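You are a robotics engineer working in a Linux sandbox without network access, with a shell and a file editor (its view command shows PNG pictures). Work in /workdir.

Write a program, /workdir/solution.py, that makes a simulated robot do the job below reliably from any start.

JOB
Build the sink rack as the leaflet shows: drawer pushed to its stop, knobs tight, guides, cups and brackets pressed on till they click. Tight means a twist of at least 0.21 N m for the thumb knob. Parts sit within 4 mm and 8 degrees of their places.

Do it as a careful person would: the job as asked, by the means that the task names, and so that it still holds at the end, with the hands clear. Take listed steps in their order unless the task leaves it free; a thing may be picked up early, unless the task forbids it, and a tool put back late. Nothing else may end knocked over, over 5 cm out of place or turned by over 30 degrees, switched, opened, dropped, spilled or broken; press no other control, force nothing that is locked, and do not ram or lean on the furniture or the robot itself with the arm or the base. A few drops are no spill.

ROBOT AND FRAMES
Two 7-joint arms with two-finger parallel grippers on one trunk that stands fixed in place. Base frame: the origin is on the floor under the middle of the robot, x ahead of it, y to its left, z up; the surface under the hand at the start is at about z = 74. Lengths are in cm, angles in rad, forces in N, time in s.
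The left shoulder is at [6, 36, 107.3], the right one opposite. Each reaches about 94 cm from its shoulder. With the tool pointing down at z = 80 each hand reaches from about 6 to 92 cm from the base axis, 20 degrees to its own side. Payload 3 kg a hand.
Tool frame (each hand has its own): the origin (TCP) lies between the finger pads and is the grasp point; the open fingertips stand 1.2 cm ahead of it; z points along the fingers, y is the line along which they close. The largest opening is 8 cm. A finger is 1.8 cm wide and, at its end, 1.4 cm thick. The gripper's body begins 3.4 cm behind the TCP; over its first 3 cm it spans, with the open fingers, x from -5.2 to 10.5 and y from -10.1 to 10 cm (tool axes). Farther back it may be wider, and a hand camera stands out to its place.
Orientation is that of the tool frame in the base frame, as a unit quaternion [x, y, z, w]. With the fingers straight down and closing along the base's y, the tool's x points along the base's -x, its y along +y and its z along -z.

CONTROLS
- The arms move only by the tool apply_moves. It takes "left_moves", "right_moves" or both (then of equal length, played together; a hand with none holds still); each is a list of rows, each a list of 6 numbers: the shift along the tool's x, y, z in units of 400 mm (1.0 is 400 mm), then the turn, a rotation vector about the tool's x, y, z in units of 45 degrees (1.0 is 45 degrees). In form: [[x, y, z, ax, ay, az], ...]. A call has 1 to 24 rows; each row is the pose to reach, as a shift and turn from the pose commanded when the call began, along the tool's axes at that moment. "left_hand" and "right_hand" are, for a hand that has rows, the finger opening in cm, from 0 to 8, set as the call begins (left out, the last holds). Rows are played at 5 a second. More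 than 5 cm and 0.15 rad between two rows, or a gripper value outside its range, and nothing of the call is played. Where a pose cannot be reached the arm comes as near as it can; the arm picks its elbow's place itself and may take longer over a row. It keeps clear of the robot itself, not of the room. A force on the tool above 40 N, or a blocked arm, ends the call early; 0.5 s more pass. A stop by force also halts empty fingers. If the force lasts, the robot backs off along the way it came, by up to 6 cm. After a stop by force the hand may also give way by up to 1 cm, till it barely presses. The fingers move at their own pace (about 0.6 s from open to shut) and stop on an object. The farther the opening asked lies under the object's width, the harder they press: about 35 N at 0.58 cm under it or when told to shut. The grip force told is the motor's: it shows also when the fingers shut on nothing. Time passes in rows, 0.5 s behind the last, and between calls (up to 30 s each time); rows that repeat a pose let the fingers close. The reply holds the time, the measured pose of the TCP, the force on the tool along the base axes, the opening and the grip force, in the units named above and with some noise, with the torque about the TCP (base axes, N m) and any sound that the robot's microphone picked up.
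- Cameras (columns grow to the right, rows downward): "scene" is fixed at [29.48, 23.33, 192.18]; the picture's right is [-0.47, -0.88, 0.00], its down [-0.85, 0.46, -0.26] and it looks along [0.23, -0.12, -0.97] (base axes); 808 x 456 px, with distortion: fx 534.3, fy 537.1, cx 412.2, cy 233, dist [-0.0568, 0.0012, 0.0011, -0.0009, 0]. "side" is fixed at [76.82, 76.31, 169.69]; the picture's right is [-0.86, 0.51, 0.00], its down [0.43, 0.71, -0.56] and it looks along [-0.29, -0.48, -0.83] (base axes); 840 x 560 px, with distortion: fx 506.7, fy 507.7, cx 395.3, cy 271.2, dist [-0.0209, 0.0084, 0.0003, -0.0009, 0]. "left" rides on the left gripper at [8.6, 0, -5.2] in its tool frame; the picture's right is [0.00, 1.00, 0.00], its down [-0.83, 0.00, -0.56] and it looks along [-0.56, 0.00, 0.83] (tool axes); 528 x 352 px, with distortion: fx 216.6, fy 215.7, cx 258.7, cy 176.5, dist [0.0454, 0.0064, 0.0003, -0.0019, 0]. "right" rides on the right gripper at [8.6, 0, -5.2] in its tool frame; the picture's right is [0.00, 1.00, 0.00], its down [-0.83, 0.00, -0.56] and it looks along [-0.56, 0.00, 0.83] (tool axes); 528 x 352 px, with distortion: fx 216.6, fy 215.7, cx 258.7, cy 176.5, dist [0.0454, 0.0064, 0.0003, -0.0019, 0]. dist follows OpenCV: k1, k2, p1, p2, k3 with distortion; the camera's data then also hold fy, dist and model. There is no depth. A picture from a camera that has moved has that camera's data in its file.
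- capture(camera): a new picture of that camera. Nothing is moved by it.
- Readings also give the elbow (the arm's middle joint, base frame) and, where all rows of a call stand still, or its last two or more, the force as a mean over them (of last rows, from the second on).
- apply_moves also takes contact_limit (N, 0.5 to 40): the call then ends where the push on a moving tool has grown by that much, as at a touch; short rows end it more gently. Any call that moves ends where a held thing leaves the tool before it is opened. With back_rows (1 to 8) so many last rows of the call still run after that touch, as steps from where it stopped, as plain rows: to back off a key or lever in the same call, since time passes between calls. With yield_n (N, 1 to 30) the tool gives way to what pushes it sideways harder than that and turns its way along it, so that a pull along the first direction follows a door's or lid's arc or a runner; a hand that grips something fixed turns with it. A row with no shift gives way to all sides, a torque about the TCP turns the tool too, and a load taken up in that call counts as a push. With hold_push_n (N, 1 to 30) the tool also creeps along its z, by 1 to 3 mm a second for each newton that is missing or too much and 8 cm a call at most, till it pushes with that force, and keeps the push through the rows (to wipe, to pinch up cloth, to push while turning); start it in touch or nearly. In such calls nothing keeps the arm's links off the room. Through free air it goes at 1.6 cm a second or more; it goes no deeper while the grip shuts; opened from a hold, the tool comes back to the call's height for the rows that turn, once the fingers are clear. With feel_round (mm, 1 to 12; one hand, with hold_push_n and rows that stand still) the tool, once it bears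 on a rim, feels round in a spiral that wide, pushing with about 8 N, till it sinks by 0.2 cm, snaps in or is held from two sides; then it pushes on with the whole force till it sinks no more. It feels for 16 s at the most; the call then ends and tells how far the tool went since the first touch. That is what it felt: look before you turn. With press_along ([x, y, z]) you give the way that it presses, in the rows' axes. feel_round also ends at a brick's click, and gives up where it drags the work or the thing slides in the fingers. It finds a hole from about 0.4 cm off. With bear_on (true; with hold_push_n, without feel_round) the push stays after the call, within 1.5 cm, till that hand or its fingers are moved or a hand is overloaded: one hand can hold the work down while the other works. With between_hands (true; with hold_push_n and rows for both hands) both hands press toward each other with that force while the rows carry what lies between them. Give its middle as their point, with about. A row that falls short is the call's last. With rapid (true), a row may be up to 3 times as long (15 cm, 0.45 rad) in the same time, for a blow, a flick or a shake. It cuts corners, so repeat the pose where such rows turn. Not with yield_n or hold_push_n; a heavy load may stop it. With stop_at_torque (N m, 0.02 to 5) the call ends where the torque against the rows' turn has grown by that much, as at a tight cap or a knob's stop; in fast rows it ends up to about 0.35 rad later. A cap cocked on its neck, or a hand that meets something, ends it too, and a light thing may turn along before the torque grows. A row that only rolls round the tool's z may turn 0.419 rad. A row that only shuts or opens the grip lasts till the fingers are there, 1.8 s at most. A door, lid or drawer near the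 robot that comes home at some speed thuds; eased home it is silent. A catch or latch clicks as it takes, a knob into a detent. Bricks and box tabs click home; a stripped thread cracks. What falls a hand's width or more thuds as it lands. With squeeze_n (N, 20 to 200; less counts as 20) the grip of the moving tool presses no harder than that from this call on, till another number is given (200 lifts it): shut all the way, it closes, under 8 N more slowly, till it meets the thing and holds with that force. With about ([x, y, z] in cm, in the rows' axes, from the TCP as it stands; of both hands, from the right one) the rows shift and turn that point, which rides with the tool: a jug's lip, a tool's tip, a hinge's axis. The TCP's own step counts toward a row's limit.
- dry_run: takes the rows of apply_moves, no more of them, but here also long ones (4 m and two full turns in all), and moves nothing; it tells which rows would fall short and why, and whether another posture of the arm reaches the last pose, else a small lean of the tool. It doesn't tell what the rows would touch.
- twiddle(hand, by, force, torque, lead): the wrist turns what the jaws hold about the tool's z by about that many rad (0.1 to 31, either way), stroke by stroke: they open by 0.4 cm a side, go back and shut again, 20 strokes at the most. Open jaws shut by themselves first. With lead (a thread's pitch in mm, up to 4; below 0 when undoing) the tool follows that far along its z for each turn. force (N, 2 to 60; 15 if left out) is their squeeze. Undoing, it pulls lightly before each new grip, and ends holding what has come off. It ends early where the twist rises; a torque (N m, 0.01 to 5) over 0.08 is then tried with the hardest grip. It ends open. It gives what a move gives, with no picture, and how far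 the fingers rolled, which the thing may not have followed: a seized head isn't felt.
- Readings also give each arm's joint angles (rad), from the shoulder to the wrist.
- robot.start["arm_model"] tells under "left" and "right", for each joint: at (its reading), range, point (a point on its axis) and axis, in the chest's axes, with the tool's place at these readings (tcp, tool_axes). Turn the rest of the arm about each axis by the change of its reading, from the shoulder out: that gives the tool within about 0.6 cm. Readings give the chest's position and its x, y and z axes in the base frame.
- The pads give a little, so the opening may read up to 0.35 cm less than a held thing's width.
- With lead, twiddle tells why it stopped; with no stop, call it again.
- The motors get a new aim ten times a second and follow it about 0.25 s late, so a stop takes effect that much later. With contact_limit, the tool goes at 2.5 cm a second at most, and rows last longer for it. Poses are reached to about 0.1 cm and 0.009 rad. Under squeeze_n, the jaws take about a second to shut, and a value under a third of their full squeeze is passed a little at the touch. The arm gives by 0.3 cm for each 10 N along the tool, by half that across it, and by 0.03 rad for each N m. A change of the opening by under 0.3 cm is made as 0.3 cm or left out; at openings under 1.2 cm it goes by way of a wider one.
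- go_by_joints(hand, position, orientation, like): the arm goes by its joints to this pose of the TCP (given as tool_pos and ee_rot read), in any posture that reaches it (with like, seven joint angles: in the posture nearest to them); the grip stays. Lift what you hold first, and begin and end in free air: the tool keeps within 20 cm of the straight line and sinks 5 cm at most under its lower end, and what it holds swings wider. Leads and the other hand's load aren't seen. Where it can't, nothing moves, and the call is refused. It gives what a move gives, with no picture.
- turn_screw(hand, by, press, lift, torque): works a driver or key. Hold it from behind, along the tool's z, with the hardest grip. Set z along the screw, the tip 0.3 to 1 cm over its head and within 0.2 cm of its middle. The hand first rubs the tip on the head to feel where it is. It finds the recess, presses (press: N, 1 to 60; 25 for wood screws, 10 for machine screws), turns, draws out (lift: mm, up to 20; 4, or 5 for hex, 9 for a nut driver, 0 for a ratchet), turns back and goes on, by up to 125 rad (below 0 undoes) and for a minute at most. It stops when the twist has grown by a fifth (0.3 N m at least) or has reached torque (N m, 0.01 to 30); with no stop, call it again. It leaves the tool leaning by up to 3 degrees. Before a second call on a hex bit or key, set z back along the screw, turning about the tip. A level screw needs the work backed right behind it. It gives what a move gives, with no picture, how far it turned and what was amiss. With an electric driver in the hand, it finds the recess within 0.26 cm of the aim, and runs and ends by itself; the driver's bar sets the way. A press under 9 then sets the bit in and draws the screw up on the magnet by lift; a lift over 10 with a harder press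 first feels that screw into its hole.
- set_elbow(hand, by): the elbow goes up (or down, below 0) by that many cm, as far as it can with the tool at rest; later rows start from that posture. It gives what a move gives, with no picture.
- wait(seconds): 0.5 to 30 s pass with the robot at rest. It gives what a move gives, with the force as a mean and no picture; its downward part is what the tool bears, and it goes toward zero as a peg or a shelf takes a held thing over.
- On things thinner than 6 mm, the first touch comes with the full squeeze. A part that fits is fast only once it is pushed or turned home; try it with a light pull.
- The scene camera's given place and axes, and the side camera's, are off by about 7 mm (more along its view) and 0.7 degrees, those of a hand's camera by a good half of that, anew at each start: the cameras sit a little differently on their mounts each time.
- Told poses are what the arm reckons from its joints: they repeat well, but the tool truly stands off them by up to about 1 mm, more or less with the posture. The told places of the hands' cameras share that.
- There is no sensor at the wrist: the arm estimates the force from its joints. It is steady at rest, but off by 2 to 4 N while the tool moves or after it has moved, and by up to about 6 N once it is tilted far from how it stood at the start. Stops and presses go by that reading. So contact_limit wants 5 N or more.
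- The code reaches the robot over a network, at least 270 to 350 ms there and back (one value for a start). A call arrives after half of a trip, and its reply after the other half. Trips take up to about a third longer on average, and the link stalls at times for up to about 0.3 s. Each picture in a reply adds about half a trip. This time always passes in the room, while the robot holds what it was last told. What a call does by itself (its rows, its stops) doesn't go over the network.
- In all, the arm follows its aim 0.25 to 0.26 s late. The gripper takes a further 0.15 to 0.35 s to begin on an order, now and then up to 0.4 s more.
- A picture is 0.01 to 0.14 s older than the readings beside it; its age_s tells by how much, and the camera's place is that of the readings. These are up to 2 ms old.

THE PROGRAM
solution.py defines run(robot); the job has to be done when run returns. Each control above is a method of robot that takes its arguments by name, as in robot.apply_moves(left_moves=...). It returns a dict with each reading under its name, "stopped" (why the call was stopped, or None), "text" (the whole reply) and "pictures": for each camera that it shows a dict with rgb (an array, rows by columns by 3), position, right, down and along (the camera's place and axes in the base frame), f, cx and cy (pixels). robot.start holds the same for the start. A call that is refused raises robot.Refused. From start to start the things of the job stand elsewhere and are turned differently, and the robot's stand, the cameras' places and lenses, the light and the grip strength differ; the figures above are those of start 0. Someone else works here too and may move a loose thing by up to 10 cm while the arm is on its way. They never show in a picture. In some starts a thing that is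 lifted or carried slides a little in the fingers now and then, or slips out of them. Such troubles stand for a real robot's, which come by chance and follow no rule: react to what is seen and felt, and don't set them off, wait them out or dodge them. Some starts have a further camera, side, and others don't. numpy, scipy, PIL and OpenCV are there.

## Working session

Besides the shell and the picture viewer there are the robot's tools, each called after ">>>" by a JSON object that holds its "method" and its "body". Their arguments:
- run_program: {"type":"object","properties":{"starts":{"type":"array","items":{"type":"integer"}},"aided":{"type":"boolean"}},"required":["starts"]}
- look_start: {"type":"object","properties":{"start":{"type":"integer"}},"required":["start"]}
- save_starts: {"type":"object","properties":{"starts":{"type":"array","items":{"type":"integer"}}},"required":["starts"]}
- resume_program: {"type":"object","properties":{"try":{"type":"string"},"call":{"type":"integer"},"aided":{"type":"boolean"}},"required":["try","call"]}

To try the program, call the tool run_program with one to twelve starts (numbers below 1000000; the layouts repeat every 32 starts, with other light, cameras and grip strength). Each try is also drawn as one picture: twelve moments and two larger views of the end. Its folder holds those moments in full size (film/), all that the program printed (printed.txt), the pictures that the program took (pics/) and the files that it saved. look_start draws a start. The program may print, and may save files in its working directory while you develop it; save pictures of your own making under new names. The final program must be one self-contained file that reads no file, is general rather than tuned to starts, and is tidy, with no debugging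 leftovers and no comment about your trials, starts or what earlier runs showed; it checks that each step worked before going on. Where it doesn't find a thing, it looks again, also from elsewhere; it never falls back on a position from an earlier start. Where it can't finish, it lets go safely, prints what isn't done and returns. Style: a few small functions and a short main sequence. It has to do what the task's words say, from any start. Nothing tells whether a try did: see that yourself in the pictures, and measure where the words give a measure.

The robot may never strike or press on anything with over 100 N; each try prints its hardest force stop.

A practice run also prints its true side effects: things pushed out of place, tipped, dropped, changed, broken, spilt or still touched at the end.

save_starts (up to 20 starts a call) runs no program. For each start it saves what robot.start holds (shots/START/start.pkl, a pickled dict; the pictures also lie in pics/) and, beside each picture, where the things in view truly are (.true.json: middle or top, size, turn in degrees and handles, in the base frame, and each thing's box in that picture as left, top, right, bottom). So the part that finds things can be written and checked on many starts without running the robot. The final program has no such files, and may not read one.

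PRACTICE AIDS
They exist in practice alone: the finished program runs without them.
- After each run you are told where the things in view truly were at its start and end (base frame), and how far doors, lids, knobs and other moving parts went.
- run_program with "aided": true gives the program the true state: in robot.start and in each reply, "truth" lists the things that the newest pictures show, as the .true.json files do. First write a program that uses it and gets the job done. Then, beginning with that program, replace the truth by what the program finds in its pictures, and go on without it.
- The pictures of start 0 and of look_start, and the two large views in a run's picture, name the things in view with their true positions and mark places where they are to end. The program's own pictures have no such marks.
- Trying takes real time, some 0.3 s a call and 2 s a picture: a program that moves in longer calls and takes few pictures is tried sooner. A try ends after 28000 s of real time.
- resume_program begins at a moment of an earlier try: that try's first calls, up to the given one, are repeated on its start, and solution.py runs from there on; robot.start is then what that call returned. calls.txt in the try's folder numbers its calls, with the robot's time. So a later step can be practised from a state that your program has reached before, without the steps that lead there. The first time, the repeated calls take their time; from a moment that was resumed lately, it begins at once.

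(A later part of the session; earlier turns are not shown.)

View /workdir/runs/025_start102/film.png

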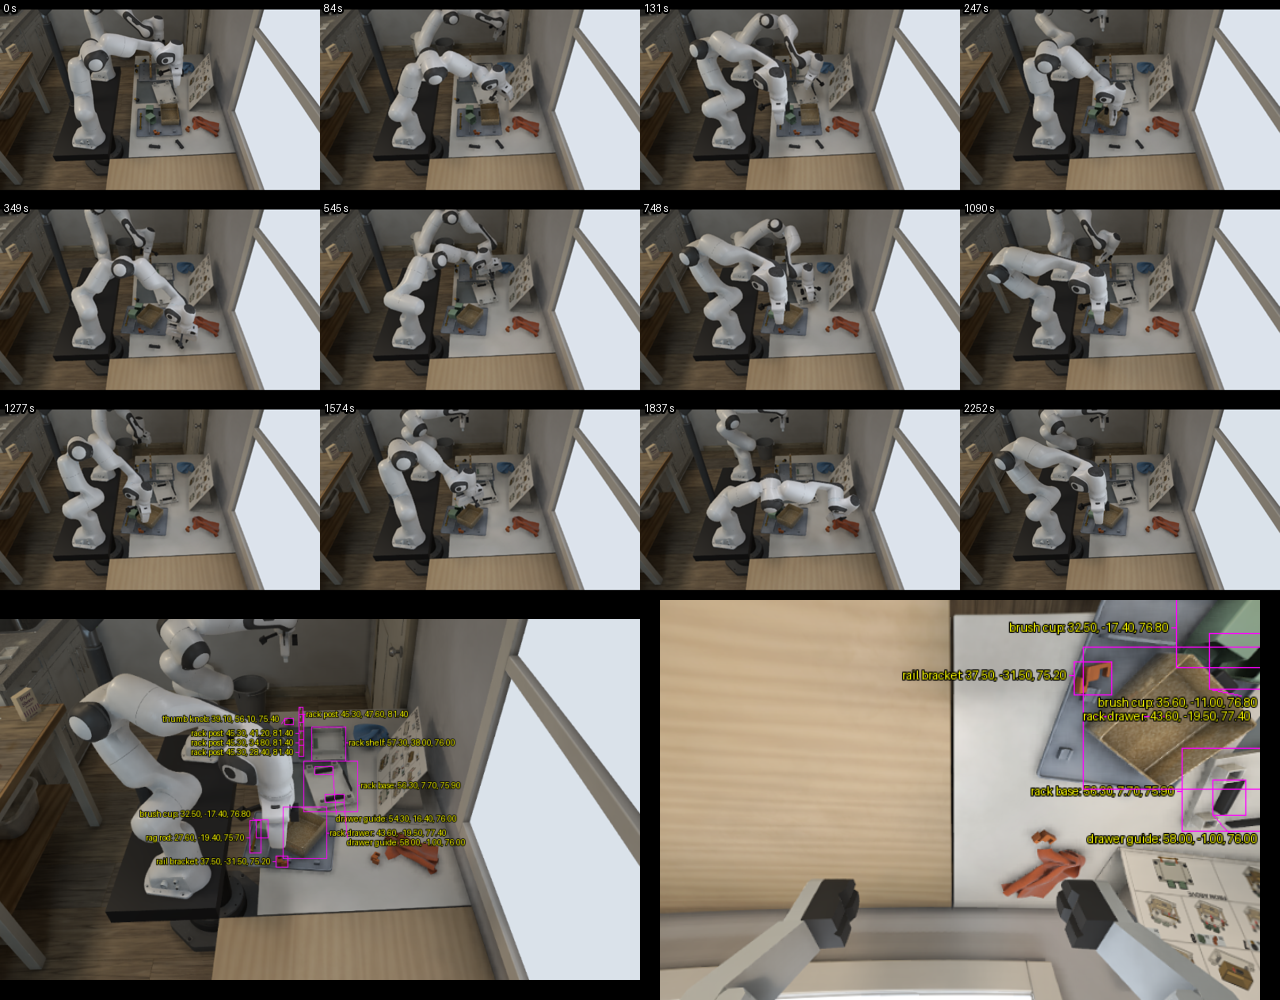

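```bash
cd /workdir; awk '$1>150 && $1<360' runs/025_start102/log.txt | cut -c1-150; awk '$2>225 && $2<345' runs/025_start102/trace.txt | cut -c1-175
```

```text
 190 inspect drawer [ 57.7 -18.9  77.4] 2 1.28 [0.1 0.1]
 197 inspect cup [ 43.8 -13.6  76.9] 2 0.94 [0.1 0.1]
 204 inspect cup [ 44.8 -22.4  76.8] 2 1.03 [0.1 0.2]
 220 inspect rod [ 37.4 -22.7  75.8] 2 0.84 [ 0.5 13.2]
 230 inspect bracket [ 70.9 -31.5  74.8] 2 1.23 [0.1 0.2]
 243 inspect bracket [ 48.3 -33.7  75.2] 2 1.15 [11.2  7.3]
 250 inspect bracket [ 37.5 -31.5  75.2] 2 1.23 [0. 0.]
 262 inspect bracket [ 37.5 -31.5  75.2] 3 1.21 [0.  0.4]
 285 inspect knob [39.1 56.1 75.4] 2 1.01 [0.1 0.7]
 298 inspect knob [32.2 47.6 75.4] 2 0.98 [0.  0.3]
 320 inspect knob [33.4  0.4 75.4] 2 1.0 [0.1 0.2]
 332 inspect knob [32.  39.2 75.4] 2 1.08 [0.1 0. ]
 353 inspect guide [ 63.2 -44.2  74.5] 2 0.99 [0.  0.5]
74 225.8 apply_moves right 16 [72.03, -31.83, 80.64] [0.0, 1.0, -0.001, 0.0] [0.524, 0.794, -0.511, 1.73, 0.529, 0.759, -0.251] [-1.5, -0.1, -1.0] 8.0
76 229.7 apply_moves right 13 [70.69, -31.77, 81.35] [0.703, -0.701, -0.091, -0.086] [0.133, 0.674, -0.119, 1.792, 0.492, 0.738, -1.909] [3.6, 2.1, 6.9] 7.96
78 233.0 apply_moves right 8 [48.44, -34.15, 80.83] [0.703, -0.701, -0.081, -0.084] [0.054, 0.237, -0.002, 2.592, 0.686, 0.375, -2.169] [5.4, -3.2, 4.0] 7.92
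80 238.8 apply_moves left 21 [40.26, 48.86, 110.85] [0.038, 0.999, -0.005, 0.0] [-2.402, 0.991, 2.286, 2.491, -0.677, 1.466, 0.187] [-2.2, -1.4, 0.5] 8.0
81 240.0 apply_moves left 2 [39.96, 52.22, 111.97] [-0.001, 1.0, -0.002, 0.0] [-2.447, 0.977, 2.276, 2.442, -0.682, 1.491, 0.183] [-1.5, -1.5, 0.6] 8.0
82 243.4 apply_moves right 13 [48.35, -34.28, 81.2] [0.993, 0.002, -0.12, 0.003] [0.07, 0.267, -0.028, 2.477, 0.019, 0.639, -3.121] [-0.7, 0.6, -1.3] 8.0
84 247.2 apply_moves right 4 [44.85, -32.01, 87.87] [0.993, 0.001, -0.119, -0.002] [0.091, 0.01, 0.003, 2.594, 0.037, 0.775, -3.077] [-0.2, 0.5, 0.3] 8.0
86 250.3 apply_moves right 9 [41.1, -38.43, 87.92] [0.858, -0.499, -0.105, -0.06] [-0.024, -0.122, -0.099, 2.772, 0.297, 0.66, -2.459] [0.3, 0.2, -0.9] 8.0
88 254.7 apply_moves right 13 [39.72, -30.78, 80.49] [-0.257, 0.959, -0.033, -0.119] [0.12, 0.134, 0.042, 2.74, -0.195, 0.508, -0.18] [-0.2, 0.5, 0.7] 8.0
90 258.6 apply_moves right 13 [37.38, -31.98, 81.15] [0.86, -0.496, -0.103, -0.062] [-0.159, 0.042, 0.284, 2.875, 0.602, 0.38, -2.546] [0.5, 0.8, -0.7] 8.0
92 262.5 apply_moves right 13 [37.43, -32.16, 81.16] [0.959, 0.256, -0.119, 0.032] [-0.138, 0.063, 0.262, 2.822, -0.232, 0.497, -3.321] [-0.6, 0.5, -0.6] 8.0
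94 268.6 apply_moves right 21 [39.49, -47.7, 105.12] [-0.396, 0.918, 0.0, -0.027] [-0.623, -0.585, 0.288, 2.66, 0.134, 1.087, -1.264] [-0.8, 1.7, -1.6] 8.0
95 270.8 apply_moves right 7 [39.98, -52.22, 112.04] [-0.001, 1.0, -0.003, 0.001] [-0.836, -0.606, 0.337, 2.492, 0.195, 1.23, -0.623] [-0.5, 0.4, -0.7] 8.0
96 271.9 apply_moves left 1 [39.99, 52.24, 115.99] [-0.001, 1.0, -0.002, 0.001] [-2.426, 0.972, 2.33, 2.351, -0.641, 1.576, 0.176] [-0.9, 0.4, -0.9] 8.0
97 277.1 go_by_joints left 0 [40.57, 58.65, 116.01] [-0.496, 0.86, -0.059, -0.109] [-0.442, -0.316, -0.162, 2.142, 0.052, 1.538, 0.449] [-0.4, 0.5, -0.1] 8.0
98 280.3 apply_moves left 12 [40.81, 58.59, 79.83] [-0.497, 0.859, -0.065, -0.105] [-0.429, 0.29, -0.154, 2.506, 0.291, 0.588, 0.208] [-3.1, -0.3, 0.7] 8.0
100 285.0 apply_moves left 17 [39.32, 55.83, 80.68] [0.498, 0.859, -0.06, 0.103] [-0.632, 0.18, 0.105, 2.693, 0.696, 0.347, -2.248] [-1.2, 0.4, 1.4] 8.0
102 289.3 apply_moves left 13 [31.71, 47.31, 80.74] [0.959, 0.258, -0.115, 0.03] [-0.487, 0.009, 0.07, 2.929, 0.054, 0.443, -3.084] [-1.2, -0.1, 0.2] 8.0
104 294.9 apply_moves left 21 [31.04, 49.03, 83.48] [-0.147, 0.985, -0.09, -0.014] [-0.784, -0.15, 0.342, 3.002, 0.553, 0.419, -0.672] [-1.6, 0.1, 1.3] 8.0
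105 298.5 apply_moves left 14 [30.58, 50.14, 79.8] [0.859, -0.496, 0.108, 0.062] [-0.773, 0.052, 0.335, 2.946, 1.084, 0.262, 0.586] [-2.2, -0.4, 1.5] 8.0
107 304.0 apply_moves right 19 [35.36, 0.43, 80.47] [0.001, 1.0, -0.001, -0.001] [-1.237, -0.55, 2.25, 2.423, 0.909, 0.543, 0.258] [-0.5, -0.6, -1.8] 8.0
109 308.8 apply_moves left 17 [40.14, 52.16, 112.0] [-0.001, 1.0, 0.0, -0.002] [-0.672, -0.572, 0.199, 2.487, 0.112, 1.223, -0.541] [-1.9, 0.6, 0.3] 8.0
110 311.3 apply_moves right 8 [35.36, 0.35, 115.98] [0.001, 1.0, 0.001, 0.0] [-0.26, -0.565, 0.944, 2.136, 0.459, 1.382, 0.51] [-0.7, 0.3, -0.8] 8.0
111 317.3 go_by_joints right 0 [33.25, -0.03, 116.01] [0.86, 0.496, -0.102, 0.059] [1.185, -0.194, -0.23, 2.014, -0.065, 1.555, -3.215] [0.6, -0.1, -1.5] 8.0
112 320.5 apply_moves right 12 [33.2, -0.17, 80.71] [0.86, 0.496, -0.105, 0.061] [1.199, 0.342, -0.255, 2.388, 0.098, 0.667, -3.325] [0.4, 0.5, 0.0] 8.0
114 324.5 apply_moves left 11 [33.79, 39.23, 82.74] [0.0, 0.992, 0.002, -0.123] [-0.604, -0.091, 0.524, 2.934, 0.038, 0.532, -0.122] [-0.5, 0.3, 0.2] 8.0
116 330.1 apply_moves left 21 [39.8, 39.33, 89.45] [0.984, 0.13, -0.12, -0.016] [-0.206, -0.166, 0.12, 2.745, -0.003, 0.801, -2.965] [-2.5, 0.3, -0.2] 8.0
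117 331.5 apply_moves left 3 [40.2, 39.24, 88.57] [0.993, 0.002, -0.119, 0.001] [-0.182, -0.129, 0.096, 2.738, -0.009, 0.77, -3.218] [-2.0, -1.5, 1.6] 8.0
119 337.4 apply_moves right 21 [48.04, -22.83, 83.56] [-0.607, 0.792, -0.022, -0.057] [1.316, 0.34, -0.922, 2.519, 0.389, 0.55, -1.246] [-1.0, 0.0, -0.1] 8.0
120 342.6 apply_moves right 21 [62.87, -45.63, 80.96] [0.707, 0.708, 0.002, -0.001] [0.841, 0.935, -1.044, 2.026, 1.103, 0.897, 0.726] [-0.3, 0.3, -1.3] 8.0
121 343.6 apply_moves right 1 [62.78, -45.58, 80.96] [0.706, 0.708, 0.002, 0.001] [0.845, 0.932, -1.044, 2.032, 1.105, 0.894, 0.723] [-0.2, 0.1, -1.6] 8.0
```

```bash
cd /workdir; s=54; awk '$1>2033' runs/025_start$s/log.txt | grep -v "  front\|  shift " | cut -c1-190 | head -50
```

```text
2046   held right 2 1.48 [0.09 0.2 ] [-0.08  0.03  0.07 -0.23  0.22 -0.5 ] 
2053   clasp left 2.8 0.0 34.1 [ 1.  -0.4 -0.8] -0.03
2060 the left hand did not get hold of the knob
2070 find rack 3 1.17 1.17 [0.09 0.08]
2070   rack 3 0.56 [ 0.02  0.   -0.09 -0.07  0.08 -0.07]
2070   options right inf 3.9 7
2070   meeting 8 5.6 [ 63. -26.  90.] [[-0.29, 0.49, -0.82], [-0.0, -0.89, -0.46]]
2082   held right 2 1.48 [0.1  0.21] [-0.05  0.01 -0.11 -0.07 -0.46 -0.2 ] 
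2089   clasp left 2.8 0.0 33.8 [ 2.   0.7 -1. ] -0.06
2096 the left hand did not get hold of the knob
2108 find rack 3 1.16 1.16 [0.02 0.12]
2108   rack 3 0.47 [ 0.02 -0.02  0.07  0.08 -0.02 -0.04]
2108   options right inf 3.8 7
2108   meeting 8 4.4 [ 68. -17.  87.] [[-0.08, 0.98, -0.18], [0.55, -0.16, -0.82]]
2122   held right 2 1.48 [0.12 0.2 ] [ 0.18  0.03  0.16 -0.25  1.68 -0.6 ] 
2129   clasp left 2.8 0.0 30.2 [1.3 2.  3.3] -0.06
2136 the left hand did not get hold of the knob
2146 find rack 3 1.2 1.2 [0.06 0.02]
2146   rack 3 0.51 [-0.    0.02 -0.06 -0.01  0.01  0.02]
2146   options right inf 4.4 5
2146   meeting 8 4.9 [ 71. -20.  92.] [[-0.19, 0.96, -0.2], [0.28, -0.22, -0.93]]
2157   held right 2 1.48 [0.08 0.16] [ 0.05 -0.    0.2   0.05  2.61  0.08] 
2164   clasp left 2.8 0.0 30.2 [2.3 0.7 1.6] 0.02
2170 the left hand did not get hold of the knob
2180 find rack 3 1.26 1.26 [0.03 0.11]
2180   rack 3 0.52 [ 0.   -0.    0.01  0.03 -0.12 -0.02]
2180   options right inf 4.3 13
2180   meeting 8 5.4 [ 71. -19.  95.] [[-0.22, 0.74, -0.63], [-0.12, -0.75, -0.65]]
2192   held right 2 1.48 [0.08 0.25] [-0.13  0.   -0.13 -0.05 -1.38 -0.02] 
2198   clasp left 2.8 0.0 33.2 [ 1.4  0.2 -1.6] 0.06
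2205 the left hand did not get hold of the knob
2206 CHECKPOINT 11 878
2206 shift rack shelf [-5.2 -3.   0. ]
2218 SOUND heard: thud
2224 the knob has left the right hand
2254 gather knob 0.95 [ 71.4 -19.6  75.3]
2264 SOUND heard: thud, thud, thud, thud
2268 inspect knob [ 71.4 -19.6  75.3] 2 0.85 [0.6 2.3]
2276 inspect knob [ 71.7 -20.   75.6] 2 0.93 [0.1 1.2]
2276 pick knob [ 71.7 -19.9  75.6] right [0.6 0.  1. ] 1.6 0.7 6.8 1.8 0.06 [-0.14  0.25 -0.96]
2289   clasp right 1.6 1.46 44.2 [-3.9 -0.9  3.2] -0.1
2292   held right 1 1.46 [0.51 0.37] [-0.18 -0.01 -0.16  0.02  1.57  0.11] 
2292   options right inf 5.0 1
2292   meeting 8 5.2 [ 63. -13.  93.] [[-0.14, 0.97, -0.22], [-0.01, -0.22, -0.98]]
2303   held right 2 1.46 [0.38 0.39] [-0.2  -0.01 -0.15  0.09  1.27  0.2 ] 
2310   clasp left 2.8 2.63 43.9 [0.3 1.8 0.3] -0.06
2314   held left 2 2.63 [0.58 0.56] [-0.11 -0.01  0.02  0.04 -0.05 -0.03] 
2318   options left 0.0 6.4 245
2321   held left 1 2.63 [0.66 0.67] [-0.04 -0.    0.02 -0.09  0.25  0.  ] 
2321   rack 1 0.1 [-0.27  0.17 -0.01 -0.01  0.    0.29]
```

```bash
cd /workdir/dev; cat sh.py; python sh.py 25 102 200 251 3 0.9
```

```text
from off import *
import sys
a=sys.argv[1:]; show(int(a[0]),int(a[1]),float(a[2]),float(a[3]),int(a[4]) if len(a)>4 else 3,float(a[5]) if len(a)>5 else 1.0,model=len(a)<7)
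```

View /workdir/v/a.png

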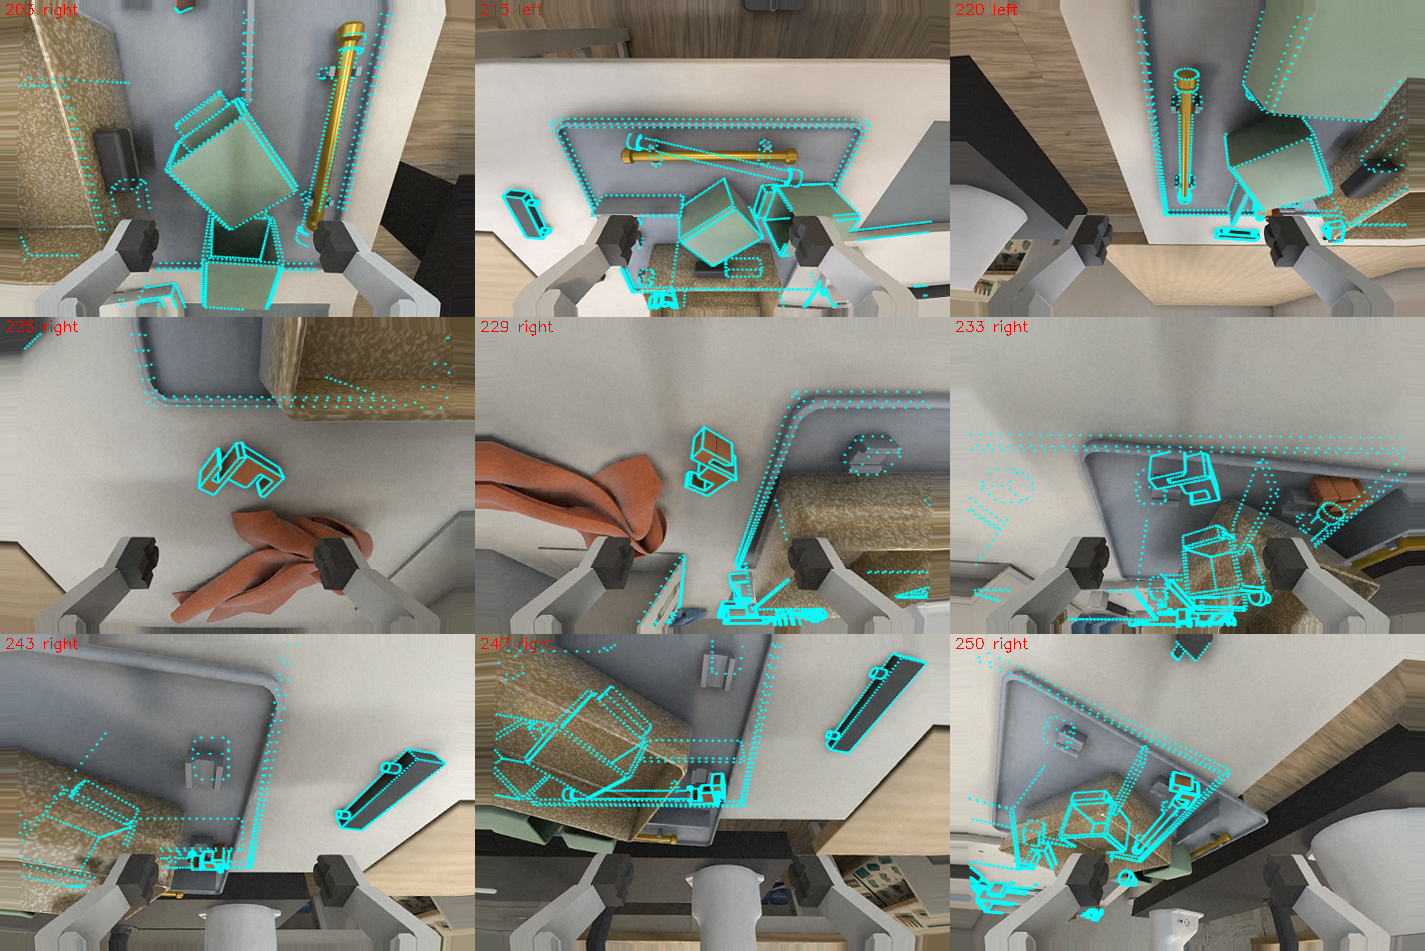

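```bash
cd /workdir; awk '$1>1297' runs/025_start57/log.txt | grep "guide\|CHECK" | cut -c1-130 | head -60; cd dev; python sh.py 25 57 925 948 2 1.3; cp ../v/a.png ../v/b.png; python sh.py 25 54 1956 2010 4 0.8
```

```text
1330 check guide 0.97 1 [ 0.02  0.01 -0.13 -0.3  -1.27  0.37] 0.13 1.4
1332 CHECKPOINT 1 570
1617 gather guide 0.31 [75.4 45.6 74.9]
1617 a guide is nowhere to be seen
1744 gather guide 0.51 [ 75.2 -12.8  75. ]
1778 inspect guide [ 75.2 -12.8  75. ] 2 0.45 [  3.5 179.9]
1794 inspect guide [ 74.8 -16.   74.9] 2 0.44 [  9.7 110.2]
1808 inspect guide [ 71.4 -25.3  75.4] 3 0.29 [  9.8 125.5]
1808 gather guide 0.41 [ 40.  -14.6  75.4]
1808 a guide is nowhere to be seen
1960 gather guide 0.44 [ 75.6 -17.1  75.8]
1982 inspect guide [ 75.6 -17.1  75.8] 2 0.5 [  8.2 179.8]
1993 inspect guide [75.1 -8.8 75.8] 2 0.44 [  1.4 180. ]
2010 inspect guide [75.2 -7.8 74.9] 3 0.49 [ 7.3 18.2]
2010 gather guide 0.44 [74.4 11.1 74.8]
2042 inspect guide [74.4 11.1 74.8] 2 0.46 [  9.9 142.5]
2053 inspect guide [72.9  0.9 75. ] 2 0.53 [ 10.5 106.4]
2071 inspect guide [75.1 -8.8 75.8] 3 0.39 [  2.7 179.9]
2071 gather guide 0.44 [67.4 61.2 75.1]
2102 inspect guide [67.4 61.2 75.1] 2 0.44 [  3.5 118.7]
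2114 inspect guide [70.7 61.3 74.9] 2 0.66 [  3.6 138.6]
2132 inspect guide [67.5 61.5 75.3] 3 0.29 [  1.9 133.2]
2132 a guide is nowhere to be seen
2262 gather guide 0.46 [ 74.8 -14.4  75.8]
2282 inspect guide [ 74.8 -14.4  75.8] 2 0.39 [  6.8 107.8]
2293 inspect guide [ 74.8 -14.4  75.8] 2 0.43 [  2.  178.5]
2313 inspect guide [ 75.4 -15.6  75.6] 3 0.44 [ 0.3 10.2]
2313 gather guide 0.29 [75.4 42.  75.8]
2313 a guide is nowhere to be seen
2452 gather guide 0.46 [ 75.5 -15.5  75.8]
2472 inspect guide [ 75.5 -15.5  75.8] 2 0.47 [  1.4 180. ]
2487 inspect guide [ 75.4 -14.8  75.8] 2 0.58 [  1.8 180. ]
2506 inspect guide [ 75.4 -16.1  75.8] 3 0.47 [0.2 1.9]
2506 gather guide 0.41 [ 75.  -11.3  74.8]
2506 a guide is nowhere to be seen
2635 gather guide 0.47 [74.6 -6.8 74.9]
2653 inspect guide [74.6 -6.8 74.9] 2 0.3 [ 13.7 174.8]
2664 inspect guide [74.6 -6.8 74.9] 2 0.35 [13.7 92.1]
2664 gather guide 0.61 [66.2 30.5 75.3]
2688 inspect guide [66.2 30.5 75.3] 2 0.25 [  3. 135.]
2700 inspect guide [66.2 30.5 75.3] 2 0.31 [ 9.6 49. ]
2700 gather guide 0.4 [ 74.6 -15.7  74.9]
2700 a guide is nowhere to be seen
2839 gather guide 0.62 [ 52.9 -19.6  75.7]
2856 inspect guide [ 52.9 -19.6  75.7] 2 0.41 [  9.3 163.5]
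2867 inspect guide [ 52.9 -19.6  75.7] 2 0.62 [0.2 5.2]
2884 inspect guide [ 53.  -19.6  75.7] 3 0.49 [ 10.1 164.9]
2884 gather guide 0.51 [95.4 40.  75.4]
2904 inspect guide [95.4 40.  75.4] 1 0.43 [0.1 0. ]
2911 inspect guide [95.4 40.1 75.4] 2 0.4 [ 12.8 141.8]
2911 gather guide 0.48 [75.3 -7.  75.8]
2932 inspect guide [75.3 -7.  75.8] 2 0.4 [ 2.  71.8]
2944 inspect guide [75.3 -7.  75.8] 2 0.36 [ 9. 10.]
2944 a guide is nowhere to be seen
3083 gather guide 0.43 [71.3 40.1 76.2]
3113 inspect guide [71.3 40.1 76.2] 2 0.54 [ 13.6 173.4]
3126 inspect guide [84.1 37.  74.5] 2 0.51 [ 13.4 170.9]
3142 inspect guide [70.8 34.7 74.6] 3 0.25 [  7.6 104.3]
3142 gather guide 0.42 [ 74.6 -11.4  75.3]
3142 a guide is nowhere to be seen
```

View /workdir/v/b.png

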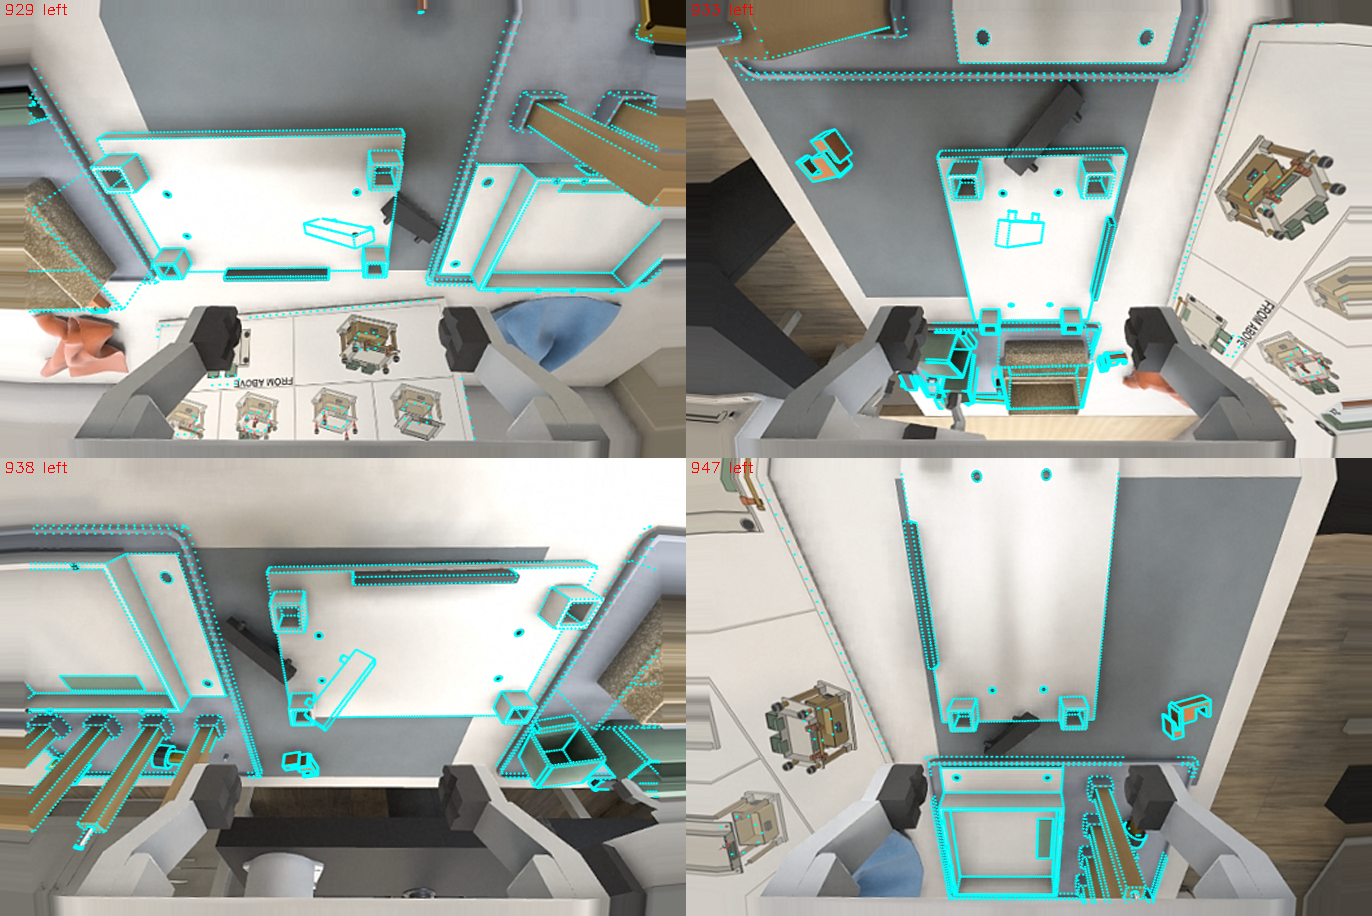

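View /workdir/v/a.png

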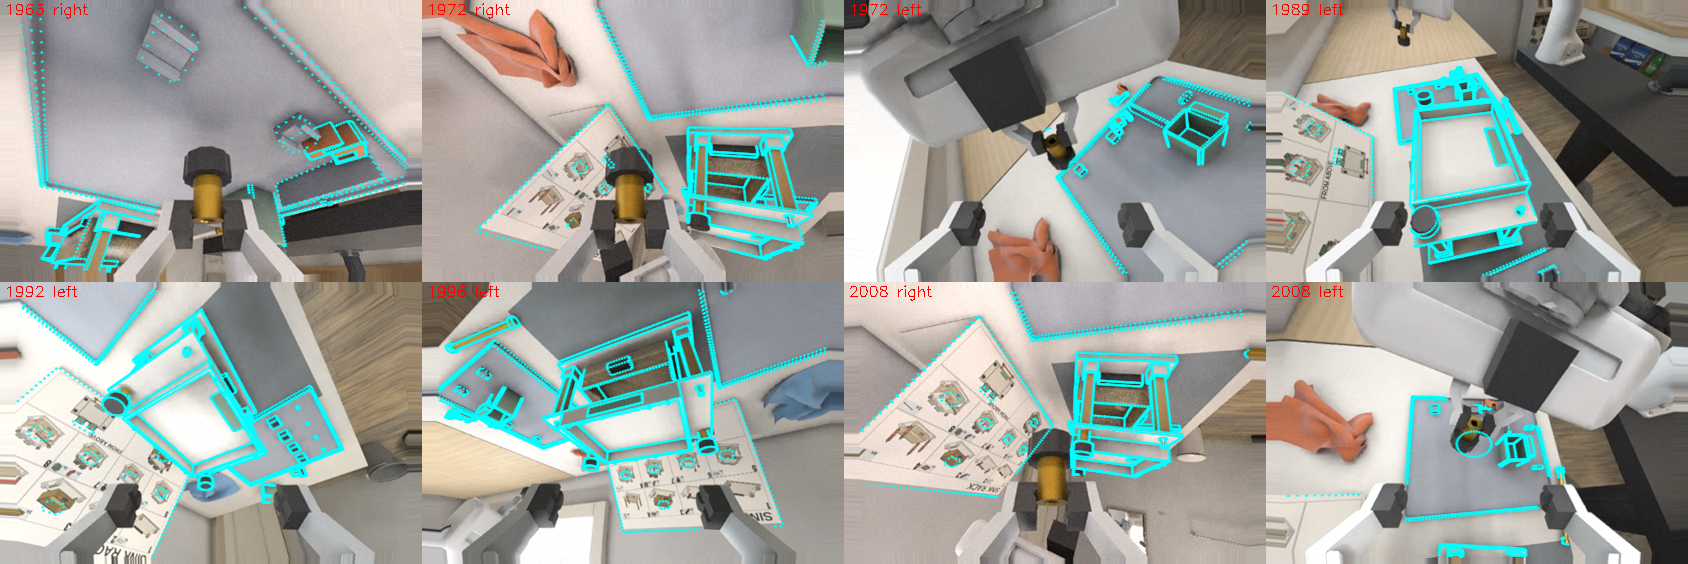

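```bash
cd /workdir; wc -l src/*.py; ls dev
```

```text
   202 src/a_geom.py
   314 src/b_models.py
   319 src/c_motion.py
   460 src/d_vision.py
   143 src/e_look.py
   184 src/f_stock.py
   436 src/g_hold.py
   407 src/h_fit.py
  2465 total
build.py
c1.py
c2.py
cam.py
cmp.py
crop.py
devfit.py
dims.py
dims2.py
dims3.py
e1.py
e2.py
e3.py
e4.py
e5.py
e6.py
e7.py
e8.py
e_x.py
ed.py
f1.py
f2.py
f3.py
f4.py
f5.py
f6.py
f7.py
f8.py
hooks.py
hs.py
lg.py
lib.py
m_28.py
m_drag.py
m_dry.py
m_stock.py
m_survey.py
m_test.py
m_try.py
mc.py
models.py
mont.py
names.py
off.py
old_geom.py
p1.py
p2.py
p3.py
p4.py
plan.py
rs.py
sh.py
sim.py
t1.py
t10.py
t11.py
t12.py
t13.py
t14.py
t15.py
t16.py
t17.py
t2.py
t21.py
t21b.py
t3.py
t4.py
t46.py
t5.py
t6.py
t7.py
t8.py
t9.py
t_28.py
t_a.py
t_dr.py
t_dr2.py
t_dr3.py
t_g.py
t_g2.py
t_g3.py
t_g4.py
t_h.py
t_ph.py
t_rk.py
t_van.py
t_van2.py
top.py
top2.py
why.py
x_press.py
xlib.py
```

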